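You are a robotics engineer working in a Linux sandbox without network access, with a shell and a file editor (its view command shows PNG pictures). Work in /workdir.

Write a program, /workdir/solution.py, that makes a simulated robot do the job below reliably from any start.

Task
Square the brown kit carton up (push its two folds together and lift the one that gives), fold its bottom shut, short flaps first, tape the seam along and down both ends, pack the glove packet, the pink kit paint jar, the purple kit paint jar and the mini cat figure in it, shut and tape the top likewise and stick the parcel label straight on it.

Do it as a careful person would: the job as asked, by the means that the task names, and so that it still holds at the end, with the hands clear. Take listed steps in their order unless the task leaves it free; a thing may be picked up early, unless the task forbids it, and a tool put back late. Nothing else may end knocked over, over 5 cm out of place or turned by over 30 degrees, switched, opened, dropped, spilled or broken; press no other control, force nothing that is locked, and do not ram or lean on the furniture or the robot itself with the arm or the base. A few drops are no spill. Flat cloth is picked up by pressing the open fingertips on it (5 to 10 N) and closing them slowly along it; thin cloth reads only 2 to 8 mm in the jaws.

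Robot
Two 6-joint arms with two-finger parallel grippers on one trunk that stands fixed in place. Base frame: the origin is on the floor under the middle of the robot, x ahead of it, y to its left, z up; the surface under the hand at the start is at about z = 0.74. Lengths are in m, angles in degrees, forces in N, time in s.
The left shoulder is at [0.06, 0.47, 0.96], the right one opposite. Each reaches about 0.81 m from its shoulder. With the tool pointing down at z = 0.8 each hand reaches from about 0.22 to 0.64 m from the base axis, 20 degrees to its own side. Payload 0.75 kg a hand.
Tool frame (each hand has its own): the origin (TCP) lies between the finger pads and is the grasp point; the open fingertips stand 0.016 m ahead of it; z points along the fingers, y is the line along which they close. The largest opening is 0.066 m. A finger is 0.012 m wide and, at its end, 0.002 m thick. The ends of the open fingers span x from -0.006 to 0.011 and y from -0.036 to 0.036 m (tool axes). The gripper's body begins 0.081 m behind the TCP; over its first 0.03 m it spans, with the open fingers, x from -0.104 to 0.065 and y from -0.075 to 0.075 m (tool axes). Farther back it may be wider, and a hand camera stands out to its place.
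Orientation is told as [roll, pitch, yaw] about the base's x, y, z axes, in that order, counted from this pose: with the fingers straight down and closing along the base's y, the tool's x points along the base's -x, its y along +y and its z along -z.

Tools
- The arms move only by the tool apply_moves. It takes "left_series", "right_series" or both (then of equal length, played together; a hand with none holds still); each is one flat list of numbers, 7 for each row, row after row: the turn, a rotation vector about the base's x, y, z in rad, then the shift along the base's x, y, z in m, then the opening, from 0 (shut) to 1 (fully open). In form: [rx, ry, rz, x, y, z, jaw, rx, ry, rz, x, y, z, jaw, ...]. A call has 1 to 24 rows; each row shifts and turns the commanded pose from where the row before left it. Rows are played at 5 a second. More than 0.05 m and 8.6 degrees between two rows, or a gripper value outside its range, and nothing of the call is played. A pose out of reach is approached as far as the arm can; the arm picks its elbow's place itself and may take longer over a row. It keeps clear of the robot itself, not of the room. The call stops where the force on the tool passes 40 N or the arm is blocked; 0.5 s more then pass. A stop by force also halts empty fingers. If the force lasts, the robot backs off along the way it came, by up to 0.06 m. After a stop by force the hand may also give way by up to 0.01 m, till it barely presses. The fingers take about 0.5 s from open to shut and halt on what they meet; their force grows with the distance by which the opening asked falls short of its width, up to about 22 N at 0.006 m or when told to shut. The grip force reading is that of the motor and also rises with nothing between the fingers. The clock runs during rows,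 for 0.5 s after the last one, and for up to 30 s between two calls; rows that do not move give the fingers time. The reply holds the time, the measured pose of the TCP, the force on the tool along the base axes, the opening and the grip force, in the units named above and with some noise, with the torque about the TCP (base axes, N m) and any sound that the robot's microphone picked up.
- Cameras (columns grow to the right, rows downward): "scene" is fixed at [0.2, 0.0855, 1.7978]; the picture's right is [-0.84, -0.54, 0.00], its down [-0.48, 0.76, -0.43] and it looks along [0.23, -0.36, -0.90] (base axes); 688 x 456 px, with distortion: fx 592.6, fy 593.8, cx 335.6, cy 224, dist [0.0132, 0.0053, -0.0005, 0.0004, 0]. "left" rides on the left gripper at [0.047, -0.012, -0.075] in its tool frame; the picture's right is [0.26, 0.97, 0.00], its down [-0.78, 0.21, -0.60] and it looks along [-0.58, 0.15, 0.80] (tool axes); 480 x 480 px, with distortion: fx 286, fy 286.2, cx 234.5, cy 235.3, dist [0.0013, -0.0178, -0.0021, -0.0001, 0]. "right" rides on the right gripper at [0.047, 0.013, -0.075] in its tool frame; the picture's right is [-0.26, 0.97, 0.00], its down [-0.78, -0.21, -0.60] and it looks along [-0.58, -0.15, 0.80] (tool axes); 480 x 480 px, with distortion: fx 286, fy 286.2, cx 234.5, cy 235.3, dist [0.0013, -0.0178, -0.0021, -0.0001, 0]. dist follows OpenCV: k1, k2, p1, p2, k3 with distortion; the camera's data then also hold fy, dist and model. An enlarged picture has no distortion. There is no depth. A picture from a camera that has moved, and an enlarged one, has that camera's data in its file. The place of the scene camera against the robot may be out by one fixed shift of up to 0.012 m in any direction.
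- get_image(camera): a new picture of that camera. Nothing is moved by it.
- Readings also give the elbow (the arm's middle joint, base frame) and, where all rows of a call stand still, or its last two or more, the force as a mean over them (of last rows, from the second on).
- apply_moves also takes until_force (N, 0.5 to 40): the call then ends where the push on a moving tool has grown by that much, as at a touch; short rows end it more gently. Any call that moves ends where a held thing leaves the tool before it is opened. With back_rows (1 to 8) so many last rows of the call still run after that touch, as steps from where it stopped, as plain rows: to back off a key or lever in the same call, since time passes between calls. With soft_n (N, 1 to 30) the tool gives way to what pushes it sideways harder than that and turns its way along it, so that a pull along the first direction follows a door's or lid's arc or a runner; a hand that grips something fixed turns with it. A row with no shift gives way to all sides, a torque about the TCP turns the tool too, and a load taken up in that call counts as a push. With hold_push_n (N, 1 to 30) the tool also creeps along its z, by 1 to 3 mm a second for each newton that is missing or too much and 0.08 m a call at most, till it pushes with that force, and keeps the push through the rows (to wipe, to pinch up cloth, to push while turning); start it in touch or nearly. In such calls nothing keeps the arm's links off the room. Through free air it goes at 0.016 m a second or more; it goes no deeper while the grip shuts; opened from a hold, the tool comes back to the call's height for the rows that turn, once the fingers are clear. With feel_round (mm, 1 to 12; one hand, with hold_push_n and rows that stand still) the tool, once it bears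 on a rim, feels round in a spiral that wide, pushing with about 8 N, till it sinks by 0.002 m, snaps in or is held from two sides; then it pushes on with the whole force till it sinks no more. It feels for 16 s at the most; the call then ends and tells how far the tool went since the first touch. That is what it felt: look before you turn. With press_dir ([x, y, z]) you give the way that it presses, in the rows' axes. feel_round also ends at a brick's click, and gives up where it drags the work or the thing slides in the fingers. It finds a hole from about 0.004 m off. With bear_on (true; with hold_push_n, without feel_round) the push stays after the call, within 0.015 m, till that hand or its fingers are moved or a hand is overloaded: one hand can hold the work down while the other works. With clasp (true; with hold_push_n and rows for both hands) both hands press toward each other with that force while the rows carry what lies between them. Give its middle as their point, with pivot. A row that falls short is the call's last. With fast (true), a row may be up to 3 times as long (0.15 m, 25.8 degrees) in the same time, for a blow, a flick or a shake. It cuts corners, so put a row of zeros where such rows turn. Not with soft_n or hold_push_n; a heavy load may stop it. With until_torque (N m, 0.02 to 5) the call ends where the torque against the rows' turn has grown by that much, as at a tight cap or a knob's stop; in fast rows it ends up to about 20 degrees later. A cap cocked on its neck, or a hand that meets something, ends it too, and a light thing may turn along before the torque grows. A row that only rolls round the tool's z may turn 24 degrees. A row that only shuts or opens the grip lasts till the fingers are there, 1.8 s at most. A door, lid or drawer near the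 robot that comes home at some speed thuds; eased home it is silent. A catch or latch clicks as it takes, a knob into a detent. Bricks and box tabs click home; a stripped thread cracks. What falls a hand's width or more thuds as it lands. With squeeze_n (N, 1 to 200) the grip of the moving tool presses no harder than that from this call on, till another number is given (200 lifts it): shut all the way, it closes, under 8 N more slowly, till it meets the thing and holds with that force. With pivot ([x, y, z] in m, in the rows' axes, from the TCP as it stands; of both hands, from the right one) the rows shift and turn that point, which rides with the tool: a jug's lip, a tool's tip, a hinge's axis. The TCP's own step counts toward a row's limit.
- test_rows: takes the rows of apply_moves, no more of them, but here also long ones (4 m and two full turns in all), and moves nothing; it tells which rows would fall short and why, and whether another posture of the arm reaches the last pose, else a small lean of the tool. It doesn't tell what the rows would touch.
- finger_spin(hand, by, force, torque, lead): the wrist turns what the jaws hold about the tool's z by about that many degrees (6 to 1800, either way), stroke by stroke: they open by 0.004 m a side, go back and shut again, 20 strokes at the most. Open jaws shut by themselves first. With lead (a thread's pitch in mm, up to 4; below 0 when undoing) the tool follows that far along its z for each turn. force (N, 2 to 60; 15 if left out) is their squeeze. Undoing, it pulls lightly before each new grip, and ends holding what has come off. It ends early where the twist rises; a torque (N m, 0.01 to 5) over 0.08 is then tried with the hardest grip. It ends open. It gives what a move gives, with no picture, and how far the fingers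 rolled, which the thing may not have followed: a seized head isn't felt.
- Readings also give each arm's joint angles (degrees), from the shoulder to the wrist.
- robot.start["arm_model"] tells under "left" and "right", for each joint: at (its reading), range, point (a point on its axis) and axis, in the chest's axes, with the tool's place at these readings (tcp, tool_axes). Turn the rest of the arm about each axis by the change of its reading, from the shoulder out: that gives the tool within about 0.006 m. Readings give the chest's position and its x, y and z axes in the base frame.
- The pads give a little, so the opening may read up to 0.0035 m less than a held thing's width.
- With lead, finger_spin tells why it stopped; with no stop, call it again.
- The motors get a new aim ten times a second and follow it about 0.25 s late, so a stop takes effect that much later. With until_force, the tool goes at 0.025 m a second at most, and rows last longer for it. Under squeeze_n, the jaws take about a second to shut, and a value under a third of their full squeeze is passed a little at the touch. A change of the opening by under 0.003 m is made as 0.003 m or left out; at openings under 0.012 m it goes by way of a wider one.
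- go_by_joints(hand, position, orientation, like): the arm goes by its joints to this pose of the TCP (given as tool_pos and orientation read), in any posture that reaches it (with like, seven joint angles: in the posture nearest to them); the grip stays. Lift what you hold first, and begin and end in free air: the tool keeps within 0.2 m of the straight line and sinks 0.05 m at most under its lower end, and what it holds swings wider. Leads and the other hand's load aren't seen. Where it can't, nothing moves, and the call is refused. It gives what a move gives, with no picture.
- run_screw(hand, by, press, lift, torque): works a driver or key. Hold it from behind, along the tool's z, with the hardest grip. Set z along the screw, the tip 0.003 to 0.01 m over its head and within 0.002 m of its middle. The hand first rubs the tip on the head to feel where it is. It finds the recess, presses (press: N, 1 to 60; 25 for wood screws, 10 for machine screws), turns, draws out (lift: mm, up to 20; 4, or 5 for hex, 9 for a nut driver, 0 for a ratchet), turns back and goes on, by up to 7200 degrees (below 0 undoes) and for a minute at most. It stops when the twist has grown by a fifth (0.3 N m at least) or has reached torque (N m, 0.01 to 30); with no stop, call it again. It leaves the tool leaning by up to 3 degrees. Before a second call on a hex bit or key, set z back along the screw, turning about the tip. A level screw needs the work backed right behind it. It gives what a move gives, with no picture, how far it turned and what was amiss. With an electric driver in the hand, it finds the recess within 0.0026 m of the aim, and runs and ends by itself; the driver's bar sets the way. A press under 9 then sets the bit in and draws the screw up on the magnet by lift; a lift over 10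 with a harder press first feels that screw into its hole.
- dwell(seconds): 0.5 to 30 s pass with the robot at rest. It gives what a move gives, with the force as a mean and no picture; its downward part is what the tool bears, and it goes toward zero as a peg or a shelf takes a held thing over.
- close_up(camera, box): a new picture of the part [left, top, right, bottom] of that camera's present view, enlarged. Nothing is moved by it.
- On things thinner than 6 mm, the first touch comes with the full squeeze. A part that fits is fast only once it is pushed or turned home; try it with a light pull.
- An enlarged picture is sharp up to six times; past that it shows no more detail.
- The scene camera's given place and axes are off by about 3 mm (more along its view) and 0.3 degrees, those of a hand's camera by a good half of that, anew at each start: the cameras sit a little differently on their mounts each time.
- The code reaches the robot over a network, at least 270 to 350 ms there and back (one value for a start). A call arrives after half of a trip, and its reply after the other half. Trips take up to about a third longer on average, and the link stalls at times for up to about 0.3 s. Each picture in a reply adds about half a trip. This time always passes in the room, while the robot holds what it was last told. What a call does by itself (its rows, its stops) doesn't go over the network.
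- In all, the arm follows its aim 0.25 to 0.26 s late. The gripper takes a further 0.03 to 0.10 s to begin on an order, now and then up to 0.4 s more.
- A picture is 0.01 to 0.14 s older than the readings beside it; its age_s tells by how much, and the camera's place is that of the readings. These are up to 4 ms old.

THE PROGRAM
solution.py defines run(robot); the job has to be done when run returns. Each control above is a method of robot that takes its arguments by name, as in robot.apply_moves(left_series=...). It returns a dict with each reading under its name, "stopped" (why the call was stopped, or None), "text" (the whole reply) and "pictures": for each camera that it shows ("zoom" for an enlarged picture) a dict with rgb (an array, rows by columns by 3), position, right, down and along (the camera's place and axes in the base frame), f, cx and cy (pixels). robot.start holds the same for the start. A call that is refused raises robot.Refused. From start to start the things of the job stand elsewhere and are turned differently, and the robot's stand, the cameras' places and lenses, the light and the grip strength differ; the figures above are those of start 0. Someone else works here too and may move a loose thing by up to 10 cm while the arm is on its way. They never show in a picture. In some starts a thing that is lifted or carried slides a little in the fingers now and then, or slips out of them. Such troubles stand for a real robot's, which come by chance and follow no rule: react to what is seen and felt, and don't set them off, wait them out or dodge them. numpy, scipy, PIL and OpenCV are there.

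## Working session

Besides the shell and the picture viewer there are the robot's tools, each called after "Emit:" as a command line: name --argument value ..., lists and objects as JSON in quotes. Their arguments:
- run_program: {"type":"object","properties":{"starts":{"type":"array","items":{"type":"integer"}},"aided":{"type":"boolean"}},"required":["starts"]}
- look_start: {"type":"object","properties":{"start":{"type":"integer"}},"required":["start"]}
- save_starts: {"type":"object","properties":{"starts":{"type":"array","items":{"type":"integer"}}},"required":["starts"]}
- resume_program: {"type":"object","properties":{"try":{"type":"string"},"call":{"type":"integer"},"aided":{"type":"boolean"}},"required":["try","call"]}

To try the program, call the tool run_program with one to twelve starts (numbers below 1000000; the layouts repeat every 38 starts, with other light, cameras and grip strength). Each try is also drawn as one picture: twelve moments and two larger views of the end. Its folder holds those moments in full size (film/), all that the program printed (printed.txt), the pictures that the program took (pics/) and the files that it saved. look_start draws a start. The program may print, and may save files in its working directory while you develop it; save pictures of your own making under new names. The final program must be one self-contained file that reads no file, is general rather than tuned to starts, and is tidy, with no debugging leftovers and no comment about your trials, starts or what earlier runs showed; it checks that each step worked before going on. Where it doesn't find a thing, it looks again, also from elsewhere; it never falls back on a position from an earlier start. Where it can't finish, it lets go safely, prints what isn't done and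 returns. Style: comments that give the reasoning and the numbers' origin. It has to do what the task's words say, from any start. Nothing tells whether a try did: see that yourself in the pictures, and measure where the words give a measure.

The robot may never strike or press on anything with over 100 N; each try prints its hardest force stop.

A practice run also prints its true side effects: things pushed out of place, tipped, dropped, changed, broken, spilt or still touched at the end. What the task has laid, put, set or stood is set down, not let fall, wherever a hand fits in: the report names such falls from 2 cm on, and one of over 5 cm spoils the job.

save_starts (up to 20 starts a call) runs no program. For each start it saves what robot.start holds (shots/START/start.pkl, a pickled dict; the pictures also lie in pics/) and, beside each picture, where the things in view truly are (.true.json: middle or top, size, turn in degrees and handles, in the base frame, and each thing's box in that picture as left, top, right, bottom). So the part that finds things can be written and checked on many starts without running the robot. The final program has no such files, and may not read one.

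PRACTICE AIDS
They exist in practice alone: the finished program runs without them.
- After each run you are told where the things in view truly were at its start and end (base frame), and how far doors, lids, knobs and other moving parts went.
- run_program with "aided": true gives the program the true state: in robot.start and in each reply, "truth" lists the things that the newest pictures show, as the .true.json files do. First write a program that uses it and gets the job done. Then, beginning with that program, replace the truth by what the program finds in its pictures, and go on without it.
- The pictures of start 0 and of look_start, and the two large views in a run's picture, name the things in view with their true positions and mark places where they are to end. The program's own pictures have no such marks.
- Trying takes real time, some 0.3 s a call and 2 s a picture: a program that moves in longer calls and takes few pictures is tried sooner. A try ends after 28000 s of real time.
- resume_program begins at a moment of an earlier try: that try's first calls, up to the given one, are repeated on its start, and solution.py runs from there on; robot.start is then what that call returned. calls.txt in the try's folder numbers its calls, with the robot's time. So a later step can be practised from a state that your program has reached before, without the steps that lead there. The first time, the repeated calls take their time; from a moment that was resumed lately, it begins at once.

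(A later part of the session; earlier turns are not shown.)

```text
truly, at the start (base frame, m): brown kit carton middle [0.443, -0.301, 0.742], turned -104.0 degrees; glove packet middle [0.321, 0.128, 0.753], turned -11.0 degrees; brown kit carton inside top [0.4, -0.29, 0.818], turned -104.0 degrees; kit paint jar middle [0.33, -0.113, 0.765], turned -42.0 degrees; kit paint jar middle [0.531, 0.176, 0.765], turned -106.0 degrees; mini cat figure middle [0.515, -0.133, 0.778], turned -91.0 degrees; parcel label middle [0.474, 0.006, 0.815], turned -58.0 degrees; label feeder middle [0.496, 0.02, 0.777], turned -58.0 degrees; brown kit carton back wall middle [0.405, -0.446, 0.751], turned to 178.0 degrees (shut 90.0, open 0.0); brown kit carton left wall middle [0.452, -0.267, 0.748], turned to 2.0 degrees (shut 90.0, open 0.0); brown kit carton back bottom flap middle [0.319, -0.424, 0.751], turned to 0.0 degrees (shut 90.0, open 0.0); brown kit carton front bottom flap middle [0.357, -0.278, 0.742], turned to 0.0 degrees (shut 90.0, open 0.0); brown kit carton left bottom flap middle [0.369, -0.245, 0.748], turned to 0.0 degrees (shut 90.0, open 0.0); brown kit carton back top flap middle [0.491, -0.468, 0.751], turned to 0.0 degrees (shut 90.0, open 0.0); brown kit carton front top flap middle [0.529, -0.323, 0.742], turned to 0.0 degrees (shut 90.0, open 0.0); brown kit carton left top flap middle [0.534, -0.288, 0.748], turned to 0.0 degrees (shut 90.0, open 0.0)
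truly, at the end (base frame, m): brown kit carton middle [0.443, -0.301, 0.742], turned -104.0 degrees; glove packet middle [0.342, 0.24, 0.753], turned -25.0 degrees; brown kit carton inside top [0.4, -0.29, 0.818], turned -104.0 degrees; kit paint jar middle [0.274, 0.333, 0.765], turned -169.0 degrees; kit paint jar middle [0.531, 0.176, 0.765], turned -106.0 degrees; mini cat figure middle [0.357, 0.336, 0.778], turned 0.0 degrees; parcel label middle [0.438, 0.077, 0.815], turned -61.0 degrees; brown kit carton back bottom flap middle [0.319, -0.424, 0.751], turned to 0.0 degrees (shut 90.0, open 0.0); label feeder middle [0.46, 0.09, 0.777], turned -61.0 degrees; brown kit carton back wall middle [0.405, -0.446, 0.751], turned to 178.0 degrees (shut 90.0, open 0.0); brown kit carton front bottom flap middle [0.357, -0.278, 0.742], turned to 0.0 degrees (shut 90.0, open 0.0); brown kit carton left bottom flap middle [0.369, -0.245, 0.748], turned to 0.0 degrees (shut 90.0, open 0.0); brown kit carton back top flap middle [0.491, -0.468, 0.751], turned to 0.0 degrees (shut 90.0, open 0.0); brown kit carton left wall middle [0.452, -0.267, 0.748], turned to 2.0 degrees (shut 90.0, open 0.0); brown kit carton front top flap middle [0.529, -0.323, 0.742], turned to 0.0 degrees (shut 90.0, open 0.0); brown kit carton left top flap middle [0.534, -0.288, 0.748], turned to 0.0 degrees (shut 90.0, open 0.0)
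truly, parts that move: brown kit carton back wall turns from 90 (shut) to 0 (open) degrees: 178 at the start, 178 to 178 on the way, 178 at the end; brown kit carton left wall turns from 90 (shut) to 0 (open) degrees: 2 at the start, 2 to 2 on the way, 2 at the end; brown kit carton back bottom flap turns from 90 (shut) to 0 (open) degrees: 0 at the start, 0 to 0 on the way, 0 at the end; brown kit carton front bottom flap turns from 90 (shut) to 0 (open) degrees: 0 at the start, 0 to 0 on the way, 0 at the end; brown kit carton left bottom flap turns from 90 (shut) to 0 (open) degrees: 0 at the start, 0 to 0 on the way, 0 at the end; brown kit carton back top flap turns from 90 (shut) to 0 (open) degrees: 0 at the start, 0 to 0 on the way, 0 at the end; brown kit carton front top flap turns from 90 (shut) to 0 (open) degrees: 0 at the start, 0 to 0 on the way, 0 at the end; brown kit carton left top flap turns from 90 (shut) to 0 (open) degrees: 0 at the start, 0 to 0 on the way, 0 at the end

start 34: the program ran to its end; ended at 1633 s after 917 calls; force stops 0; side effects: pk label is still touched; picture: runs/113_start34/film.png
truly, at the start (base frame, m): brown kit carton middle [0.337, -0.13, 0.742], turned -85.0 degrees; glove packet middle [0.339, 0.131, 0.753], turned -43.0 degrees; brown kit carton inside top [0.292, -0.134, 0.818], turned -85.0 degrees; kit paint jar middle [0.391, 0.276, 0.765], turned 157.0 degrees; kit paint jar middle [0.451, 0.077, 0.765], turned 100.0 degrees; mini cat figure middle [0.294, 0.23, 0.778], turned 0.0 degrees; parcel label middle [0.582, 0.225, 0.815], turned -91.0 degrees; brown kit carton left wall middle [0.334, -0.095, 0.748], turned to 2.0 degrees (shut 90.0, open 0.0); brown kit carton left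 top flap middle [0.418, -0.088, 0.748], turned to 0.0 degrees (shut 90.0, open 0.0); brown kit carton left bottom flap middle [0.249, -0.102, 0.748], turned to 0.0 degrees (shut 90.0, open 0.0); brown kit carton front top flap middle [0.425, -0.123, 0.742], turned to 0.0 degrees (shut 90.0, open 0.0); brown kit carton front bottom flap middle [0.248, -0.138, 0.742], turned to 0.0 degrees (shut 90.0, open 0.0); brown kit carton back wall middle [0.349, -0.28, 0.751], turned to 178.0 degrees (shut 90.0, open 0.0); label feeder middle [0.608, 0.225, 0.777], turned -91.0 degrees; brown kit carton back top flap middle [0.437, -0.272, 0.751], turned to 0.0 degrees (shut 90.0, open 0.0); brown kit carton back bottom flap middle [0.26, -0.287, 0.751], turned to 0.0 degrees (shut 90.0, open 0.0)
truly, at the end (base frame, m): brown kit carton middle [0.295, -0.164, 0.792], turned 120.0 degrees; mini cat figure middle [0.36, -0.128, 0.782], turned -59.0 degrees; parcel label middle [0.508, 0.227, 0.928], turned -91.0 degrees; label feeder middle [0.608, 0.225, 0.777], turned -91.0 degrees; brown kit carton left top flap middle [0.395, -0.188, 0.836], turned to 94.8 degrees (shut 90.0, open 0.0); brown kit carton right top flap middle [0.325, -0.059, 0.836], turned to 94.5 degrees (shut 90.0, open 0.0); brown kit carton front top flap middle [0.328, -0.145, 0.843], turned to 90.4 degrees (shut 90.0, open 0.0); brown kit carton right wall middle [0.304, -0.026, 0.792], turned to 87.5 degrees (shut 90.0, open 0.0); brown kit carton left wall middle [0.415, -0.221, 0.792], turned to 87.5 degrees (shut 90.0, open 0.0); brown kit carton back wall middle [0.425, -0.083, 0.792], turned to 92.5 degrees (shut 90.0, open 0.0); brown kit carton back top flap middle [0.392, -0.102, 0.843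], turned to 90.4 degrees (shut 90.0, open 0.0); red tape gun middle [0.558, -0.551, 0.769], turned -3.0 degrees
truly, parts that move: brown kit carton left wall turns from 90 (shut) to 0 (open) degrees: 2 at the start, 2 to 135 on the way, 87.5 at the end; brown kit carton left top flap turns from 90 (shut) to 0 (open) degrees: 0 at the start, -1.7 to 158.3 on the way, 94.8 at the end; brown kit carton left bottom flap turns from 90 (shut) to 0 (open) degrees: 0 at the start, 0 to 156.1 on the way, 89.9 at the end; brown kit carton front top flap turns from 90 (shut) to 0 (open) degrees: 0 at the start, -103.5 to 90.4 on the way, 90.4 at the end; brown kit carton front bottom flap turns from 90 (shut) to 0 (open) degrees: 0 at the start, -1.7 to 90.5 on the way, 90 at the end; brown kit carton back wall turns from 90 (shut) to 0 (open) degrees: 178 at the start, 45 to 178 on the way, 92.5 at the end; brown kit carton back top flap turns from 90 (shut) to 0 (open) degrees: 0 at the start, -100.2 to 90.4 on the way, 90.4 at the end; brown kit carton back bottom flap turns from 90 (shut) to 0 (open) degrees: 0 at the start, -11 to 90.4 on the way, 90 at the end

start 10: the program ran to its end; ended at 1117 s after 627 calls; force stops 0; side effects: none; picture: runs/113_start10/film.png
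truly, at the start (base frame, m): glove packet middle [0.38, 0.165, 0.753], turned 102.0 degrees; brown kit carton inside top [0.415, -0.138, 0.818], turned -110.0 degrees; kit paint jar middle [0.592, 0.019, 0.765], turned -49.0 degrees; kit paint jar middle [0.388, 0.039, 0.765], turned 171.0 degrees; mini cat figure middle [0.475, 0.086, 0.778], turned 109.0 degrees; parcel label middle [0.585, 0.148, 0.815], turned -68.0 degrees; brown kit carton back wall middle [0.405, -0.294, 0.751], turned to 178.0 degrees (shut 90.0, open 0.0); brown kit carton left wall middle [0.468, -0.12, 0.748], turned to 2.0 degrees (shut 90.0, open 0.0); brown kit carton front bottom flap middle [0.373, -0.123, 0.742], turned to 0.0 degrees (shut 90.0, open 0.0); brown kit carton back bottom flap middle [0.322, -0.264, 0.751], turned to 0.0 degrees (shut 90.0, open 0.0); brown kit carton left bottom flap middle [0.389, -0.091, 0.748], turned to 0.0 degrees (shut 90.0, open 0.0); brown kit carton front top flap middle [0.54, -0.184, 0.742], turned to 0.0 degrees (shut 90.0, open 0.0); brown kit carton back top flap middle [0.489, -0.325, 0.751], turned to 0.0 degrees (shut 90.0, open 0.0); brown kit carton left top flap middle [0.548, -0.15, 0.748], turned to 0.0 degrees (shut 90.0, open 0.0); leaflet middle [0.791, -0.152, 0.873], turned -92.0 degrees
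truly, at the end (base frame, m): brown kit carton middle [0.403, -0.049, 0.792], turned -3.0 degrees; glove packet middle [0.391, 0.354, 0.753], turned 180.0 degrees; brown kit carton inside top [0.399, -0.126, 0.748], turned -3.0 degrees; kit paint jar middle [0.499, 0.289, 0.765], turned 62.0 degrees; kit paint jar middle [0.599, 0.379, 0.765], turned -97.0 degrees; mini cat figure middle [0.5, 0.377, 0.778], turned 121.0 degrees; parcel label middle [0.585, 0.148, 0.815], turned -68.0 degrees; brown kit carton back top flap middle [0.4, -0.235, 0.863], turned to -59.2 degrees (shut 90.0, open 0.0); brown kit carton left top flap middle [0.291, -0.12, 0.877], turned to 0.2 degrees (shut 90.0, open 0.0); brown kit carton back wall middle [0.402, -0.203, 0.792], turned to 92.5 degrees (shut 90.0, open 0.0); brown kit carton front top flap middle [0.405, -0.016, 0.862], turned to -60.7 degrees (shut 90.0, open 0.0); brown kit carton left wall middle [0.291, -0.12, 0.792], turned to 87.5 degrees (shut 90.0, open 0.0); brown kit carton right top flap middle [0.513, -0.132, 0.877], turned to 1.3 degrees (shut 90.0, open 0.0); brown kit carton back bottom flap middle [0.404, -0.165, 0.742], turned to 90.2 degrees (shut 90.0, open 0.0); brown kit carton left bottom flap middle [0.329, -0.12, 0.746], turned to 89.9 degrees (shut 90.0, open 0.0); label feeder middle [0.609, 0.158, 0.777], turned -68.0 degrees
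truly, parts that move: brown kit carton back wall turns from 90 (shut) to 0 (open) degrees: 178 at the start, 45 to 178 on the way, 92.5 at the end; brown kit carton left wall turns from 90 (shut) to 0 (open) degrees: 2 at the start, 2 to 135 on the way, 87.5 at the end; brown kit carton front bottom flap turns from 90 (shut) to 0 (open) degrees: 0 at the start, -0.8 to 90.4 on the way, 90.2 at the end; brown kit carton back bottom flap turns from 90 (shut) to 0 (open) degrees: 0 at the start, -2.6 to 90.4 on the way, 90.2 at the end; brown kit carton left bottom flap turns from 90 (shut) to 0 (open) degrees: 0 at the start, -1.1 to 153.4 on the way, 89.9 at the end; brown kit carton front top flap turns from 90 (shut) to 0 (open) degrees: 0 at the start, -102.8 to 6 on the way, -60.7 at the end; brown kit carton back top flap turns from 90 (shut) to 0 (open) degrees: 0 at the start, -100.5 to 4.4 on the way, -59.2 at the end; brown kit carton left top flap turns from 90 (shut) to 0 (open) degrees: 0 at the start, 0 to 2.8 on the way, 0.2 at the end

start 27: the program ran to its end; ended at 627 s after 351 calls; force stops 3, the hardest at 44 N; side effects: none; picture: runs/113_start27/film.png
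truly, at the start (base frame, m): brown kit carton middle [0.424, -0.255, 0.742], turned -90.0 degrees; glove packet middle [0.4, 0.017, 0.753], turned 10.0 degrees; brown kit carton inside top [0.379, -0.255, 0.818], turned -90.0 degrees; kit paint jar middle [0.482, 0.177, 0.765], turned -88.0 degrees; kit paint jar middle [0.306, 0.015, 0.765], turned -105.0 degrees; mini cat figure middle [0.401, 0.197, 0.778], turned -173.0 degrees; parcel label middle [0.544, 0.045, 0.815], turned -90.0 degrees; brown kit carton left bottom flap middle [0.339, -0.22, 0.748], turned to 0.0 degrees (shut 90.0, open 0.0); brown kit carton front bottom flap middle [0.335, -0.255, 0.742], turned to 0.0 degrees (shut 90.0, open 0.0); brown kit carton left wall middle [0.424, -0.22, 0.748], turned to 2.0 degrees (shut 90.0, open 0.0); label feeder middle [0.57, 0.045, 0.777], turned -90.0 degrees; brown kit carton left top flap middle [0.509, -0.22, 0.748], turned to 0.0 degrees (shut 90.0, open 0.0); brown kit carton back bottom flap middle [0.335, -0.405, 0.751], turned to 0.0 degrees (shut 90.0, open 0.0); brown kit carton front top flap middle [0.513, -0.255, 0.742], turned to 0.0 degrees (shut 90.0, open 0.0); brown kit carton back wall middle [0.424, -0.405, 0.751], turned to 178.0 degrees (shut 90.0, open 0.0); brown kit carton back top flap middle [0.513, -0.405, 0.751], turned to 0.0 degrees (shut 90.0, open 0.0)
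truly, at the end (base frame, m): brown kit carton middle [0.301, -0.142, 0.866], turned -75.0 degrees; glove packet middle [0.34, 0.309, 0.753], turned -30.0 degrees; brown kit carton inside top [0.375, -0.122, 0.911], turned -75.0 degrees; kit paint jar middle [0.482, 0.177, 0.765], turned -88.0 degrees; kit paint jar middle [0.452, 0.331, 0.765], turned -74.0 degrees; mini cat figure middle [0.401, 0.197, 0.778], turned -173.0 degrees; parcel label middle [0.544, 0.045, 0.815], turned -90.0 degrees; brown kit carton right bottom flap middle [0.4, -0.217, 0.951], turned to 1.3 degrees (shut 90.0, open 0.0); brown kit carton right wall middle [0.401, -0.218, 0.866], turned to 99.8 degrees (shut 90.0, open 0.0); brown kit carton front bottom flap middle [0.301, -0.143, 0.955], turned to -0.0 degrees (shut 90.0, open 0.0); brown kit carton left bottom flap middle [0.341, -0.003, 0.951], turned to 1.7 degrees (shut 90.0, open 0.0); brown kit carton left wall middle [0.34, -0.002, 0.866], turned to 99.8 degrees (shut 90.0, open 0.0); brown kit carton right top flap middle [0.4, -0.218, 0.782], turned to -0.0 degrees (shut 90.0, open 0.0); brown kit carton left top flap middle [0.34, -0.001, 0.782], turned to -1.4 degrees (shut 90.0, open 0.0); brown kit carton front top flap middle [0.301, -0.143, 0.778], turned to -0.3 degrees (shut 90.0, open 0.0); brown kit carton back bottom flap middle [0.439, -0.078, 0.955], turned to 0.9 degrees (shut 90.0, open 0.0)
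truly, parts that move: brown kit carton left bottom flap turns from 90 (shut) to 0 (open) degrees: 0 at the start, -36.8 to 13.7 on the way, 1.7 at the end; brown kit carton front bottom flap turns from 90 (shut) to 0 (open) degrees: 0 at the start, -1 to 0.5 on the way, -0 at the end; brown kit carton left wall turns from 90 (shut) to 0 (open) degrees: 2 at the start, 2 to 135 on the way, 99.8 at the end; brown kit carton left top flap turns from 90 (shut) to 0 (open) degrees: 0 at the start, -2.1 to 0 on the way, -1.4 at the end; brown kit carton back bottom flap turns from 90 (shut) to 0 (open) degrees: 0 at the start, -6.3 to 2.1 on the way, 0.9 at the end; brown kit carton front top flap turns from 90 (shut) to 0 (open) degrees: 0 at the start, -0.3 to 0.4 on the way, -0.3 at the end; brown kit carton back wall turns from 90 (shut) to 0 (open) degrees: 178 at the start, 45 to 178 on the way, 80.2 at the end; brown kit carton back top flap turns from 90 (shut) to 0 (open) degrees: 0 at the start, -0.1 to 6.3 on the way, 0.8 at the end

start 29: the program ran to its end; ended at 1591 s after 862 calls; force stops 3, the hardest at 46 N; side effects: none; picture: runs/113_start29/film.png
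truly, at the start (base frame, m): brown kit carton middle [0.422, -0.236, 0.742], turned -58.0 degrees; glove packet middle [0.328, 0.167, 0.753], turned -9.0 degrees; brown kit carton inside top [0.384, -0.259, 0.818], turned -58.0 degrees; kit paint jar middle [0.502, -0.039, 0.765], turned 161.0 degrees; kit paint jar middle [0.382, 0.315, 0.765], turned -118.0 degrees; mini cat figure middle [0.384, -0.018, 0.778], turned -10.0 degrees; parcel label middle [0.431, 0.119, 0.815], turned -93.0 degrees; label feeder middle [0.457, 0.118, 0.777], turned -93.0 degrees; brown kit carton left bottom flap middle [0.332, -0.251, 0.748], turned to 0.0 degrees (shut 90.0, open 0.0); brown kit carton front bottom flap middle [0.347, -0.282, 0.742], turned to 0.0 degrees (shut 90.0, open 0.0); brown kit carton left wall middle [0.404, -0.206, 0.748], turned to 2.0 degrees (shut 90.0, open 0.0); brown kit carton back bottom flap middle [0.426, -0.41, 0.751], turned to 0.0 degrees (shut 90.0, open 0.0); brown kit carton back wall middle [0.501, -0.363, 0.751], turned to 178.0 degrees (shut 90.0, open 0.0); brown kit carton left top flap middle [0.476, -0.161, 0.748], turned to 0.0 degrees (shut 90.0, open 0.0); brown kit carton front top flap middle [0.498, -0.189, 0.742], turned to 0.0 degrees (shut 90.0, open 0.0); brown kit carton back top flap middle [0.577, -0.317, 0.751], turned to 0.0 degrees (shut 90.0, open 0.0)
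truly, at the end (base frame, m): brown kit carton middle [0.428, -0.057, 0.792], turned -51.0 degrees; glove packet middle [0.401, -0.157, 0.792], turned -55.0 degrees; kit paint jar middle [0.403, -0.073, 0.769], turned 110.0 degrees; kit paint jar middle [0.33, -0.129, 0.769], turned 50.0 degrees; mini cat figure middle [0.369, -0.103, 0.782], turned 134.0 degrees; parcel label middle [0.431, 0.119, 0.815], turned -93.0 degrees; brown kit carton back top flap middle [0.288, -0.18, 0.863], turned to -58.6 degrees (shut 90.0, open 0.0); brown kit carton right top flap middle [0.421, -0.172, 0.862], turned to 53.9 degrees (shut 90.0, open 0.0); label feeder middle [0.457, 0.118, 0.777], turned -93.0 degrees; brown kit carton back wall middle [0.313, -0.159, 0.793], turned to 92.4 degrees (shut 90.0, open 0.0); red tape gun middle [0.433, -0.583, 0.769], turned -10.0 degrees; brown kit carton right wall middle [0.441, -0.195, 0.792], turned to 87.6 degrees (shut 90.0, open 0.0); brown kit carton left top flap middle [0.325, -0.05, 0.838], turned to 92.3 degrees (shut 90.0, open 0.0); brown kit carton left wall middle [0.3, -0.022, 0.792], turned to 87.6 degrees (shut 90.0, open 0.0); brown kit carton front top flap middle [0.45, -0.039, 0.869], turned to -47.6 degrees (shut 90.0, open 0.0); brown kit carton right bottom flap middle [0.416, -0.166, 0.746], turned to 89.7 degrees (shut 90.0, open 0.0)
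truly, parts that move: brown kit carton left bottom flap turns from 90 (shut) to 0 (open) degrees: 0 at the start, -0.4 to 157 on the way, 91.8 at the end; brown kit carton front bottom flap turns from 90 (shut) to 0 (open) degrees: 0 at the start, -1.6 to 90.7 on the way, 89.9 at the end; brown kit carton left wall turns from 90 (shut) to 0 (open) degrees: 2 at the start, 2 to 135 on the way, 87.6 at the end; brown kit carton back bottom flap turns from 90 (shut) to 0 (open) degrees: 0 at the start, -9.8 to 90.5 on the way, 89.9 at the end; brown kit carton back wall turns from 90 (shut) to 0 (open) degrees: 178 at the start, 45 to 178 on the way, 92.4 at the end; brown kit carton left top flap turns from 90 (shut) to 0 (open) degrees: 0 at the start, -1.7 to 154.8 on the way, 92.3 at the end; brown kit carton front top flap turns from 90 (shut) to 0 (open) degrees: 0 at the start, -100.8 to 1.9 on the way, -47.6 at the end; brown kit carton back top flap turns from 90 (shut) to 0 (open) degrees: 0 at the start, -100.1 to 8.6 on the way, -58.6 at the end

start 1: the program ran to its end; ended at 2050 s after 1082 calls; force stops 0; side effects: none; picture: runs/113_start1/film.png
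truly, at the start (base frame, m): brown kit carton middle [0.492, -0.237, 0.742], turned -112.0 degrees; glove packet middle [0.354, 0.099, 0.753], turned 71.0 degrees; brown kit carton inside top [0.45, -0.22, 0.818], turned -112.0 degrees; kit paint jar middle [0.335, -0.077, 0.765], turned -112.0 degrees; kit paint jar middle [0.38, 0.191, 0.765], turned -3.0 degrees; mini cat figure middle [0.491, 0.069, 0.778], turned 104.0 degrees; parcel label middle [0.483, 0.2, 0.815], turned -108.0 degrees; brown kit carton back bottom flap middle [0.354, -0.343, 0.751], turned to 0.0 degrees (shut 90.0, open 0.0); brown kit carton front bottom flap middle [0.409, -0.204, 0.742], turned to 0.0 degrees (shut 90.0, open 0.0); brown kit carton left bottom flap middle [0.426, -0.173, 0.748], turned to 0.0 degrees (shut 90.0, open 0.0); label feeder middle [0.507, 0.192, 0.777], turned -108.0 degrees; brown kit carton back wall middle [0.437, -0.376, 0.751], turned to 178.0 degrees (shut 90.0, open 0.0); brown kit carton left wall middle [0.505, -0.204, 0.748], turned to 2.0 degrees (shut 90.0, open 0.0); brown kit carton back top flap middle [0.52, -0.409, 0.751], turned to 0.0 degrees (shut 90.0, open 0.0); brown kit carton left top flap middle [0.584, -0.235, 0.748], turned to 0.0 degrees (shut 90.0, open 0.0); brown kit carton front top flap middle [0.575, -0.269, 0.742], turned to 0.0 degrees (shut 90.0, open 0.0)
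truly, at the end (base frame, m): brown kit carton middle [0.306, -0.156, 0.792], turned 119.0 degrees; mini cat figure middle [0.371, -0.12, 0.782], turned 117.0 degrees; parcel label middle [0.401, -0.099, 0.845], turned -152.0 degrees; brown kit carton left top flap middle [0.405, -0.181, 0.839], turned to 90.3 degrees (shut 90.0, open 0.0); brown kit carton front top flap middle [0.339, -0.137, 0.843], turned to 90.3 degrees (shut 90.0, open 0.0); brown kit carton left wall middle [0.425, -0.214, 0.792], turned to 87.4 degrees (shut 90.0, open 0.0); brown kit carton back top flap middle [0.404, -0.094, 0.843], turned to 90.3 degrees (shut 90.0, open 0.0); brown kit carton right top flap middle [0.337, -0.05, 0.839], turned to 90.1 degrees (shut 90.0, open 0.0); label feeder middle [0.507, 0.192, 0.777], turned -108.0 degrees; red tape gun middle [0.551, -0.606, 0.769], turned 6.0 degrees; brown kit carton back wall middle [0.437, -0.076, 0.792], turned to 92.6 degrees (shut 90.0, open 0.0)
truly, parts that move: brown kit carton back bottom flap turns from 90 (shut) to 0 (open) degrees: 0 at the start, -4.7 to 90.4 on the way, 90 at the end; brown kit carton front bottom flap turns from 90 (shut) to 0 (open) degrees: 0 at the start, -1.3 to 90.5 on the way, 90 at the end; brown kit carton left bottom flap turns from 90 (shut) to 0 (open) degrees: 0 at the start, -0.8 to 155.2 on the way, 90.7 at the end; brown kit carton back wall turns from 90 (shut) to 0 (open) degrees: 178 at the start, 45 to 178 on the way, 92.6 at the end; brown kit carton left wall turns from 90 (shut) to 0 (open) degrees: 2 at the start, 2 to 135 on the way, 87.4 at the end; brown kit carton back top flap turns from 90 (shut) to 0 (open) degrees: 0 at the start, -98.8 to 90.4 on the way, 90.3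 at the end; brown kit carton left top flap turns from 90 (shut) to 0 (open) degrees: 0 at the start, -1.3 to 154 on the way, 90.3 at the end; brown kit carton front top flap turns from 90 (shut) to 0 (open) degrees: 0 at the start, -101.3 to 90.3 on the way, 90.3 at the end

start 5: the program ran to its end; ended at 1740 s after 982 calls; force stops 0; side effects: none; picture: runs/113_start5/film.png
truly, at the start (base frame, m): brown kit carton middle [0.424, -0.156, 0.742], turned -90.0 degrees; glove packet middle [0.295, 0.053, 0.753], turned 60.0 degrees; brown kit carton inside top [0.379, -0.155, 0.818], turned -90.0 degrees; kit paint jar middle [0.433, 0.094, 0.765], turned -130.0 degrees; kit paint jar middle [0.581, -0.019, 0.765], turned 121.0 degrees; mini cat figure middle [0.489, 0.275, 0.778], turned 71.0 degrees; parcel label middle [0.6, 0.133, 0.815], turned -95.0 degrees; brown kit carton back bottom flap middle [0.335, -0.305, 0.751], turned to 0.0 degrees (shut 90.0, open 0.0); brown kit carton front bottom flap middle [0.335, -0.155, 0.742], turned to 0.0 degrees (shut 90.0, open 0.0); brown kit carton back wall middle [0.424, -0.305, 0.751], turned to 178.0 degrees (shut 90.0, open 0.0); brown kit carton left bottom flap middle [0.339, -0.12, 0.748], turned to 0.0 degrees (shut 90.0, open 0.0); brown kit carton left wall middle [0.424, -0.12, 0.748], turned to 2.0 degrees (shut 90.0, open 0.0); brown kit carton back top flap middle [0.512, -0.306, 0.751], turned to 0.0 degrees (shut 90.0, open 0.0); brown kit carton front top flap middle [0.513, -0.156, 0.742], turned to 0.0 degrees (shut 90.0, open 0.0); brown kit carton left top flap middle [0.509, -0.121, 0.748], turned to 0.0 degrees (shut 90.0, open 0.0)
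truly, at the end (base frame, m): brown kit carton middle [0.301, -0.147, 0.792], turned 115.0 degrees; mini cat figure middle [0.372, -0.116, 0.782], turned 110.0 degrees; parcel label middle [0.401, -0.1, 0.845], turned -154.0 degrees; brown kit carton left top flap middle [0.399, -0.178, 0.838], turned to 91.9 degrees (shut 90.0, open 0.0); brown kit carton left wall middle [0.417, -0.212, 0.792], turned to 87.4 degrees (shut 90.0, open 0.0); brown kit carton front top flap middle [0.336, -0.131, 0.843], turned to 90.3 degrees (shut 90.0, open 0.0); brown kit carton right wall middle [0.321, -0.01, 0.792], turned to 87.4 degrees (shut 90.0, open 0.0); brown kit carton right top flap middle [0.339, -0.044, 0.839], turned to 90.1 degrees (shut 90.0, open 0.0); red tape gun middle [0.491, -0.611, 0.769], turned 21.0 degrees; brown kit carton back top flap middle [0.403, -0.092, 0.843], turned to 90.3 degrees (shut 90.0, open 0.0); brown kit carton back wall middle [0.437, -0.075, 0.792], turned to 92.6 degrees (shut 90.0, open 0.0); label feeder middle [0.627, 0.131, 0.777], turned -94.0 degrees
truly, parts that move: brown kit carton back bottom flap turns from 90 (shut) to 0 (open) degrees: 0 at the start, -6 to 90.4 on the way, 90 at the end; brown kit carton front bottom flap turns from 90 (shut) to 0 (open) degrees: 0 at the start, -0.2 to 90.4 on the way, 90 at the end; brown kit carton back wall turns from 90 (shut) to 0 (open) degrees: 178 at the start, 45 to 178 on the way, 92.6 at the end; brown kit carton left bottom flap turns from 90 (shut) to 0 (open) degrees: 0 at the start, -0.5 to 155.2 on the way, 90.7 at the end; brown kit carton left wall turns from 90 (shut) to 0 (open) degrees: 2 at the start, 2 to 135 on the way, 87.4 at the end; brown kit carton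 back top flap turns from 90 (shut) to 0 (open) degrees: 0 at the start, -100.8 to 90.4 on the way, 90.3 at the end; brown kit carton front top flap turns from 90 (shut) to 0 (open) degrees: 0 at the start, -100 to 90.4 on the way, 90.3 at the end; brown kit carton left top flap turns from 90 (shut) to 0 (open) degrees: 0 at the start, -2.7 to 154.2 on the way, 91.9 at the end

start 13: the program ran to its end; ended at 177 s after 96 calls; force stops 0; side effects: none; picture: runs/113_start13/film.png
truly, at the start (base frame, m): glove packet middle [0.431, 0.08, 0.753], turned -43.0 degrees; brown kit carton inside top [0.411, -0.137, 0.818], turned -112.0 degrees; kit paint jar middle [0.597, 0.017, 0.765], turned 12.0 degrees; kit paint jar middle [0.448, 0.176, 0.765], turned -86.0 degrees; mini cat figure middle [0.32, -0.01, 0.778], turned 138.0 degrees; parcel label middle [0.561, 0.196, 0.815], turned -84.0 degrees; brown kit carton back bottom flap middle [0.313, -0.259, 0.751], turned to 0.0 degrees (shut 90.0, open 0.0); brown kit carton front bottom flap middle [0.37, -0.12, 0.742], turned to 0.0 degrees (shut 90.0, open 0.0); brown kit carton left bottom flap middle [0.387, -0.089, 0.748], turned to 0.0 degrees (shut 90.0, open 0.0); brown kit carton back wall middle [0.395, -0.293, 0.751], turned to 178.0 degrees (shut 90.0, open 0.0); label feeder middle [0.587, 0.199, 0.777], turned -84.0 degrees; brown kit carton left wall middle [0.466, -0.122, 0.748], turned to 2.0 degrees (shut 90.0, open 0.0); brown kit carton back top flap middle [0.477, -0.327, 0.751], turned to 0.0 degrees (shut 90.0, open 0.0); brown kit carton left top flap middle [0.544, -0.154, 0.748], turned to 0.0 degrees (shut 90.0, open 0.0); brown kit carton front top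 flap middle [0.535, -0.188, 0.742], turned to 0.0 degrees (shut 90.0, open 0.0)
truly, at the end (base frame, m): brown kit carton middle [0.452, -0.154, 0.742], turned -112.0 degrees; glove packet middle [0.394, 0.446, 0.753], turned 0.0 degrees; brown kit carton inside top [0.411, -0.137, 0.818], turned -112.0 degrees; kit paint jar middle [0.684, -0.026, 0.765], turned 12.0 degrees; kit paint jar middle [0.448, 0.176, 0.765], turned -86.0 degrees; mini cat figure middle [0.503, 0.445, 0.778], turned -178.0 degrees; parcel label middle [0.561, 0.196, 0.815], turned -84.0 degrees; label feeder middle [0.587, 0.199, 0.777], turned -84.0 degrees; brown kit carton right bottom flap middle [0.303, -0.293, 0.744], turned to -0.0 degrees (shut 90.0, open 0.0); brown kit carton right wall middle [0.382, -0.326, 0.744], turned to 2.0 degrees (shut 90.0, open 0.0); brown kit carton back bottom flap middle [0.313, -0.259, 0.751], turned to 0.0 degrees (shut 90.0, open 0.0); brown kit carton back wall middle [0.395, -0.293, 0.751], turned to 178.0 degrees (shut 90.0, open 0.0); brown kit carton right top flap middle [0.46, -0.358, 0.744], turned to -0.0 degrees (shut 90.0, open 0.0); brown kit carton back top flap middle [0.477, -0.327, 0.751], turned to 0.0 degrees (shut 90.0, open 0.0); red tape gun middle [0.577, -0.498, 0.769], turned 4.0 degrees; brown kit carton front bottom flap middle [0.37, -0.12, 0.742], turned to 0.0 degrees (shut 90.0, open 0.0)
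truly, parts that move: brown kit carton back bottom flap turns from 90 (shut) to 0 (open) degrees: 0 at the start, 0 to 0 on the way, 0 at the end; brown kit carton front bottom flap turns from 90 (shut) to 0 (open) degrees: 0 at the start, 0 to 0 on the way, 0 at the end; brown kit carton left bottom flap turns from 90 (shut) to 0 (open) degrees: 0 at the start, 0 to 0 on the way, 0 at the end; brown kit carton back wall turns from 90 (shut) to 0 (open) degrees: 178 at the start, 178 to 178 on the way, 178 at the end; brown kit carton left wall turns from 90 (shut) to 0 (open) degrees: 2 at the start, 2 to 2 on the way, 2 at the end; brown kit carton back top flap turns from 90 (shut) to 0 (open) degrees: 0 at the start, 0 to 0 on the way, 0 at the end; brown kit carton left top flap turns from 90 (shut) to 0 (open) degrees: 0 at the start, 0 to 0 on the way, 0 at the end; brown kit carton front top flap turns from 90 (shut) to 0 (open) degrees: 0 at the start, 0 to 0 on the way, 0 at the end

start 16: the program ran to its end; ended at 1775 s after 983 calls; force stops 0; side effects: none; picture: runs/113_start16/film.png
truly, at the start (base frame, m): brown kit carton middle [0.385, -0.13, 0.742], turned -118.0 degrees; glove packet middle [0.338, 0.055, 0.753], turned 16.0 degrees; brown kit carton inside top [0.345, -0.109, 0.818], turned -118.0 degrees; kit paint jar middle [0.302, 0.169, 0.765], turned -1.0 degrees; kit paint jar middle [0.552, -0.043, 0.765], turned -31.0 degrees; mini cat figure middle [0.303, 0.273, 0.778], turned 119.0 degrees; parcel label middle [0.413, 0.189, 0.815], turned -82.0 degrees; brown kit carton left bottom flap middle [0.326, -0.06, 0.748], turned to 0.0 degrees (shut 90.0, open 0.0); brown kit carton left wall middle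 [0.401, -0.099, 0.748], turned to 2.0 degrees (shut 90.0, open 0.0); brown kit carton front bottom flap middle [0.306, -0.089, 0.742], turned to 0.0 degrees (shut 90.0, open 0.0); brown kit carton left top flap middle [0.477, -0.138, 0.748], turned to 0.0 degrees (shut 90.0, open 0.0); brown kit carton front top flap middle [0.464, -0.171, 0.742], turned to 0.0 degrees (shut 90.0, open 0.0); brown kit carton back bottom flap middle [0.237, -0.222, 0.751], turned to 0.0 degrees (shut 90.0, open 0.0); brown kit carton back wall middle [0.316, -0.263, 0.751], turned to 178.0 degrees (shut 90.0, open 0.0); brown kit carton back top flap middle [0.394, -0.304, 0.751], turned to 0.0 degrees (shut 90.0, open 0.0); label feeder middle [0.439, 0.192, 0.777], turned -82.0 degrees
truly, at the end (base frame, m): brown kit carton middle [0.311, -0.164, 0.792], turned 127.0 degrees; mini cat figure middle [0.371, -0.122, 0.782], turned -52.0 degrees; parcel label middle [0.399, -0.096, 0.845], turned -142.0 degrees; label feeder middle [0.439, 0.192, 0.777], turned -82.0 degrees; red tape gun middle [0.44, -0.516, 0.769], turned 27.0 degrees; brown kit carton left top flap middle [0.415, -0.175, 0.838], turned to 91.4 degrees (shut 90.0, open 0.0); brown kit carton front top flap middle [0.341, -0.14, 0.843], turned to 90.4 degrees (shut 90.0, open 0.0); brown kit carton left wall middle [0.439, -0.205, 0.792], turned to 88.8 degrees (shut 90.0, open 0.0); brown kit carton right wall middle [0.304, -0.027, 0.792], turned to 88.8 degrees (shut 90.0, open 0.0); brown kit carton right top flap middle [0.327, -0.057, 0.839], turned to 91.0 degrees (shut 90.0, open 0.0); brown kit carton back top flap middle [0.401, -0.091, 0.843], turned to 90.3 degrees (shut 90.0, open 0.0); brown kit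 carton back wall middle [0.432, -0.068, 0.792], turned to 91.2 degrees (shut 90.0, open 0.0)
truly, parts that move: brown kit carton left bottom flap turns from 90 (shut) to 0 (open) degrees: 0 at the start, 0 to 155.8 on the way, 90.2 at the end; brown kit carton left wall turns from 90 (shut) to 0 (open) degrees: 2 at the start, 2 to 135 on the way, 88.8 at the end; brown kit carton front bottom flap turns from 90 (shut) to 0 (open) degrees: 0 at the start, -1.3 to 90.7 on the way, 90 at the end; brown kit carton left top flap turns from 90 (shut) to 0 (open) degrees: 0 at the start, -0.6 to 152 on the way, 91.4 at the end; brown kit carton front top flap turns from 90 (shut) to 0 (open) degrees: 0 at the start, -99.7 to 90.4 on the way, 90.4 at the end; brown kit carton back bottom flap turns from 90 (shut) to 0 (open) degrees: 0 at the start, -8.5 to 90.5 on the way, 90 at the end; brown kit carton back wall turns from 90 (shut) to 0 (open) degrees: 178 at the start, 45 to 178 on the way, 91.2 at the end; brown kit carton back top flap turns from 90 (shut) to 0 (open) degrees: 0 at the start, -98.4 to 90.5 on the way, 90.3 at the end
```

```bash
cd /workdir; cp -r src old/src_b113; for d in runs/113_start*; do echo "$(basename $d) $(tail -1 $d/cks.txt) | $(grep -E 'TROUBLE|ERROR' $d/log.txt | cut -c1-230)"; done; for s in 3 17 30 13; do echo == $s; cut -c1-170 runs/113_start$s/log.txt; done
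```

```text
113_start1 stick_label 1082 2049 | 
113_start10 flip 599 1063 | TROUBLE fill Trouble('the carton cannot be brought to its place') fill>place_box>insist 
113_start13 survey 35 67 | TROUBLE make_room Trouble('the table cannot be cleared for the carton') make_room>clear_table 
113_start16 stick_label 983 1774 | 
113_start17 survey 35 69 | TROUBLE make_room Trouble('the right hand has no room') make_room>push_feeder>push_feeder>best>best 
113_start27 square_up 241 421 | TROUBLE shut_bottom Trouble('a short bottom flap does not stay shut') shut_bottom>insist 
113_start28 stick_label 1029 1857 | 
113_start29 fill 758 1406 | TROUBLE shut_top Trouble('a short top flap does not stay shut') shut_top>insist 
113_start3 survey 35 71 | TROUBLE make_room Trouble('the label feeder cannot be pushed aside') make_room>push_feeder>push_feeder 
113_start30 survey 35 69 | TROUBLE make_room Trouble('the label feeder cannot be pushed aside') make_room>push_feeder>push_feeder 
113_start34 put_back 906 1614 | TROUBLE take_label Trouble('the left hand cannot reach [ 0.37 -0.07  0.95]') take_label>travel>travel 
113_start5 stick_label 982 1739 | 
== 3
flat [432, -139, 740] h-84.9 a2.0 gauge [0, -2, 0] -0.2 edges 0.224 0.416 labe[1, -1, 0] tape[-2, 3, 2] pink[0, -1] purp[1, -2] glov[1, -1, 0] cat [0, -2, 0]
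35 ROOM (0.07, 0)
TROUBLE make_room Trouble('the label feeder cannot be pushed aside') make_room>push_feeder>push_feeder 
== 17
flat [381, -86, 740] h-78.3 a2.0 gauge [1, 1, 0] -0.0 edges 0.224 0.468 labe[0, -1, 0] tape[0, 1, 1] pink[0, -2] purp[0, -1] glov[0, -1, 0] cat [-1, -2, -1]
35 ROOM (0.035, 0.1)
88 check labe ok [4, 23, -89]
TROUBLE make_room Trouble('the right hand has no room') make_room>push_feeder>push_feeder>best>best 
== 30
flat [472, -192, 740] h-104.4 a2.0 gauge [1, 2, 0] 0.2 edges 0.228 0.368 labe[0, -1, 0] tape? pink[0, 0] purp[2, -2] glov[1, -2, 0] cat [-1, -1, 1]
35 ROOM (0.1, 0)
46 !!  row 5 (left ): the held thing left the tool make_room>clear_table>carry>travel
65 AGAIN glove packet [343, 241, 753] [1, -1, 0]
65 carry left glov False [340, 306, 753] lean 0
TROUBLE make_room Trouble('the label feeder cannot be pushed aside') make_room>push_feeder>push_feeder 
== 13
flat [489, -47, 740] h-112.2 a2.0 gauge [-6, 5, 0] 0.4 edges 0.272 0.520 labe[1, -1, 0] tape[0, 1, 3] pink[0, -1] purp[1, 0] glov[0, 0, 0] cat [1, -2, -3]
64 carry left pink False [508, 450, 765] lean 34
74 AGAIN pink jar [678, -20, 765] [0, -1]
74 check pink None [0, -1]
74 carry left pink False [508, 450, 765] lean 44
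TROUBLE make_room Trouble('the table cannot be cleared for the carton') make_room>clear_table 
```

```bash
cd /workdir; grep push_feeder runs/113_start3/moves.txt | sed 's/make_room>push_feeder//; s/ L\[[^w]*w[0-9.]*//; s/ \[43.*//' | head -24 | tr '\n' ';'; echo; tail -8 runs/113_start13/moves.txt | cut -c1-100; for s in 10 27 29; do echo == $s; tail -14 runs/113_start$s/log.txt | cut -c1-190; done
```

```text
92  R[-2, 1, 0]w66.0;93 >trace R[0, -1, 1]w66.0;94 >trace R[7, -11, -2]w66.0;95 >trace R[20, -28, -5]w66.0;96 >trace R[23, -29, -5]w66.0;97 >trace R[23, -27, -5]w66.0;98 >trace R[20, -22, -4]w66.0;99  R[-2, -1, -8]w66.0;107  R[0, 3, 4]w66.0;108 >trace R[0, 2, 3]w66.0;109 >trace R[1, 2, 3]w66.0;110 >trace R[0, 1, 3]w66.0;111 >trace R[5, -5, 2]w66.0;112 >trace R[15, -17, 0]w66.0;113 >trace R[19, -22, -2]w66.0;114  R[-1, -1, -5]w66.0;122  R[0, 1, 2]w66.0;123 >trace R[1, 0, 1]w66.0;124 >trace R[1, 0, 1]w66.0;125 >trace R[1, 0, 2]w66.0;126 >trace R[5, -5, 0]w66.0;127 >trace R[15, -18, -3]w66.0;128 >trace R[19, -22, -4]w66.0;129  R[1, -2, -7]w66.0;
64 make_room>clear_table>carry>pick>release>shift L[2, 3, -6]w66.0 R[-3, 0, 1]w66.0 [489, -47, 740] 
80 make_room>clear_table>carry>pick L[2, -1, 6]w55.9 R[-1, -1, 1]w66.0 [489, -47, 740] h-112.2 a2.0
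84 make_room>clear_table>carry>pick>descend L[4, 1, 3]w55.9 R[-1, -1, 1]w66.0 [489, -47, 740] h-112.
88 make_room>clear_table>carry>pick>shift L[3, 1, -5]w30.2 R[-1, 0, 0]w66.0 [489, -47, 740] h-112.2 
90 make_room>clear_table>carry>descend L[0, 2, 0]w30.2 R[-1, -1, 0]w66.0 [489, -47, 739] h-112.2 a2.
91 make_room>clear_table>carry L[0, 2, 0]w30.2 R[-1, -1, 0]w66.0 [489, -47, 739] h-112.2 a2.0
93 make_room>clear_table>carry>release>shift L[-2, 3, -4]w41.1 R[-1, -1, 0]w66.0 [489, -47, 739] h-1
95 make_room>clear_table>carry>release>shift L[1, 3, -1]w50.2 R[-1, -1, 0]w66.0 [489, -47, 739] h-11
== 10
620 place_box [399,-123] h177.3 sk-2.5 n0 f1 l-61 r-59 ERR[3,1],-1.0 n~59 r~-71
620 RETRY Trying again, as the left hand has no room. step>pinch>prefer>best>best
621 place_box [399,-123] h177.3 sk-2.5 n0 f1 l-61 r-59 ERR[3,1],-1.0 n~59 r~-69
621 RETRY Trying again, as the left hand has no room. step>pinch>prefer>best>best
622 place_box [399,-123] h177.3 sk-2.5 n0 f1 l-61 r-59 ERR[3,0],-0.7 n~59 r~-70
622 RETRY Trying again, as the left hand has no room. step>pinch>prefer>best>best
623 place_box [399,-123] h177.3 sk-2.5 n0 f1 l-61 r-59 n~59 r~-70
623 RETRY Trying again, as the left hand has no room. step>pinch>prefer>best>best
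624 place_box [399,-123] h177.3 sk-2.5 n0 f1 l-61 r-59 n~59 r~-69
624 RETRY Trying again, as the left hand has no room. step>pinch>prefer>best>best
625 place_box [399,-123] h177.3 sk-2.5 n0 f1 l-61 r-59 n~59 r~-69
625 RETRY Trying again, as the left hand has no room. step>pinch>prefer>best>best
626 place_box [399,-123] h177.3 sk-2.5 n0 f1 l-61 r-59 n~59 r~-73
TROUBLE fill Trouble('the carton cannot be brought to its place') fill>place_box>insist 
== 27
140 square_up [444,-87] h-108.3 a2.0
151 square_up [498,-116] h-102.6 a2.0 moved[-21,2],6
161 square_up [451,-58] h-103.0 a2.0
176 square_up [473,-62] h-109.6 a2.0
188 square_up [518,-117] h-107.9 a2.0
215 pin 44 40 1 h2.5 miss -0.2 e-1 [5, -8, 20]
241 square_up [528,-113] h-108.7 a89.8 ERR[2,5],0.6
260 !!  row 3 (left ) at 40 N  shut_bottom>insist>begin_bottom>fold>bend>trace
280 !!  row 3 (left ) at 44 N  shut_bottom>insist>begin_bottom>fold_short>fold>bend>trace
292 shut_bott [338,-36] h93.0 sk7.6 n-16 f1 l0 r-0 ERR[-1,33],-0.3 n~63 moved[3,37],1
321 shut_bott [343,-63] h95.7 sk-7.2 n2 f1 l2 r-0 ERR[0,6],-0.1 n~61 moved[6,-61],3
339 !!  row 2 (left ) at 40 N  shut_bottom>insist>begin_bottom>fold_short>fold>bend>trace
350 shut_bott [369,-108] h105.8 sk-9.8 n2 f1 l1 r-0 moved[25,-51],10
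TROUBLE shut_bottom Trouble('a short bottom flap does not stay shut') shut_bottom>insist 
== 29
637 fill [377,-139] h-175.4 sk-2.4 n0 f-0 l-60 r-59
651 place_box [318,-36] h89.6 sk-2.4 n-2 f1 l-60 r-59
726 AGAIN cat figure [332, 426, 778] [0, -3, -5]
726 check cat  None [0, -3, -5]
726 carry left cat  False [317, -33, 781] lean 8
745 in box [('glove', [-56, 7, -53], 1, 90), ('kit p', [7, -48, -76], -20, 0), ('kit p', [11, 43, -76], -79, 0), ('mini ', [7, -4, -63], 5, 0)]
758 place_box [363,-112] h124.7 sk-2.4 n-1 f2 l-58? r-59
778 !!  row 2 (right ) at 42 N  shut_top>insist>fold_short>fold>bend>trace
809 shut_top [364,-113] h126.8 sk-2.4 n92 f53 l-56 r-59
825 !!  row 2 (right ) at 46 N  shut_top>insist>fold_short>fold>bend>trace
836 shut_top [366,-111] h128.3 sk-2.4 n92 f54 l-50 r-59
850 !!  row 2 (right ) at 46 N  shut_top>insist>fold_short>fold>bend>trace
861 shut_top [371,-109] h129.0 sk-2.4 n92 f54 l-48 r-59
TROUBLE shut_top Trouble('a short top flap does not stay shut') shut_top>insist 
```

```bash
cd /workdir; f(){ awk -v a=$2 -v b=$3 '$1>=a && $1<=b' runs/113_start$1/moves.txt | sed -E 's/^([0-9]+) [a-z_>]*>([a-z_]+>[a-z_]+) /\1 \2 /; s/, /,/g' | cut -c1-${4:-130}; }; declare -f f > dev/mv.sh; f 27 243 266; echo; f 13 50 64 70; echo; grep -nE "^(5[89]|6[01])[0-9] " runs/113_start10/log.txt | cut -c1-140 | head -5; f 29 652 674 75
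```

```text
246 stand_up>pinch L[1,3,0]w0.0 R[1,0,4]w39.8 [542,-234,819] h71.3 tilt90 sk-0.2 n0? f-0 l0? r0
249 stand_up>drag L[1,3,1]w0.0 R[4,-5,-1]w2.4 [339,-73,925] h91.1 tilt3 sk2.6 n0 f2 l-2 r-0
250 stand_up>lower L[1,3,1]w0.0 R[5,-4,0]w2.4 [340,-72,921] h91.0 tilt2 sk2.6 n0 f2 l-1 r-0
251 stand_up>lower L[1,3,1]w0.0 R[5,-4,2]w2.4 [340,-72,918] h90.9 sk2.6 n0 f2 l1 r-0
252 stand_up>lower L[1,3,1]w0.0 R[8,-6,5]w2.4 [343,-73,918] h91.2 sk2.7 n0 f2 l1 r-0
253 stand_up>lower L[1,3,1]w0.0 R[10,-6,7]w2.4 [345,-74,918] h91.0 sk2.7 n0 f2 l1 r-0
255 bend>trace L[-1,0,-1]w0.0 R[9,-6,6]w2.4 [344,-73,918] h91.0 sk2.7 n1 f2 l1 r-0
256 bend>trace L[-1,1,1]w0.0 R[9,-7,7]w2.4 [345,-86,918] h91.1 sk-7.2 n5 f2 l1 r-0
257 bend>trace L[3,5,6]w0.0 R[11,-8,7]w2.5 [350,-104,917] h90.9 sk-20.9 n9 f2 l-1 r-0
258 bend>trace L[6,10,8]w0.0 R[15,-11,6]w3.1 [355,-117,917] h90.0 sk-29.3 n13 f2 l-4 r-0
259 bend>trace L[16,15,23]w0.0 R[20,-17,6]w3.5 [362,-128,917] h89.7 sk-35.1 n14 f2 l-6 r-0
261 bend>trace L[-1,1,-1]w0.0 R[22,-20,6]w3.4 [363,-128,917] h88.6 sk-32.7 n14 f2 l-6 r-0
263 fold>unbend L[1,0,15]w0.0 R[2,-4,7]w2.9 [350,-120,917] h90.6 sk-37.4 n9 f2 l-4 r-0
264 unbend>back_off L[-1,-1,13]w0.0 R[-4,2,6]w2.4 [336,-97,917] h93.1 sk-19.9 n1 f2 l-0 r-0

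53 carry>pick L[0,-1,-2]w66.0 R[-3,0,1]w66.0 [489,-47,740] h-112.2 a2.
57 pick>descend L[0,-2,7]w66.0 R[-3,0,1]w66.0 [489,-47,740] h-112.2 a2
62 release>shift L[0,5,-11]w10.9 R[-3,0,1]w66.0 [489,-47,740] h-112.2 
64 release>shift L[2,3,-6]w66.0 R[-3,0,1]w66.0 [489,-47,740] h-112.2 a

22:581 swivel [377,-120] h179.2 sk2.6 n90 f92 l90 r90 n~102
23:599 flip [401,-120] h177.6 sk-2.5 n0 f1 l1 r-1 ERR[3,-2],-0.3 n~59 moved[11,0],-1
24:619 fill [399,-123] h177.3 sk-2.5 n0 f1 l-61 r-59 ERR[3,1],-1.0 n~59 r~-67
25:619 RETRY Trying again, as the left hand has no room. step>pinch>prefer>best>best
655 carry>pick L[1,0,-2]w65.9 R[0,-1,-2]w40.3 [318,-36,844] h89.7 sk-2.4 n-
657 pick>descend L[0,1,0]w65.9 R[0,-1,-2]w40.3 [318,-36,844] h89.7 sk-2.4 n
659 pick>shift L[0,0,0]w43.7 R[0,-1,-2]w40.3 [318,-36,844] h89.7 sk-2.4 n-2
664 carry>descend L[-2,-2,4]w43.3 R[-1,-1,-2]w40.3 [318,-37,844] h89.7 sk-2
666 pack>carry L[0,-2,2]w43.3 R[-1,-1,-2]w40.3 [318,-37,844] h89.7 sk-2.4 n
668 release>shift L[0,2,-7]w54.4 R[0,-1,-3]w40.3 [318,-37,844] h89.7 sk-2.4
670 release>shift L[0,0,-6]w63.3 R[0,-1,-3]w40.3 [318,-36,844] h89.7 sk-2.4
```

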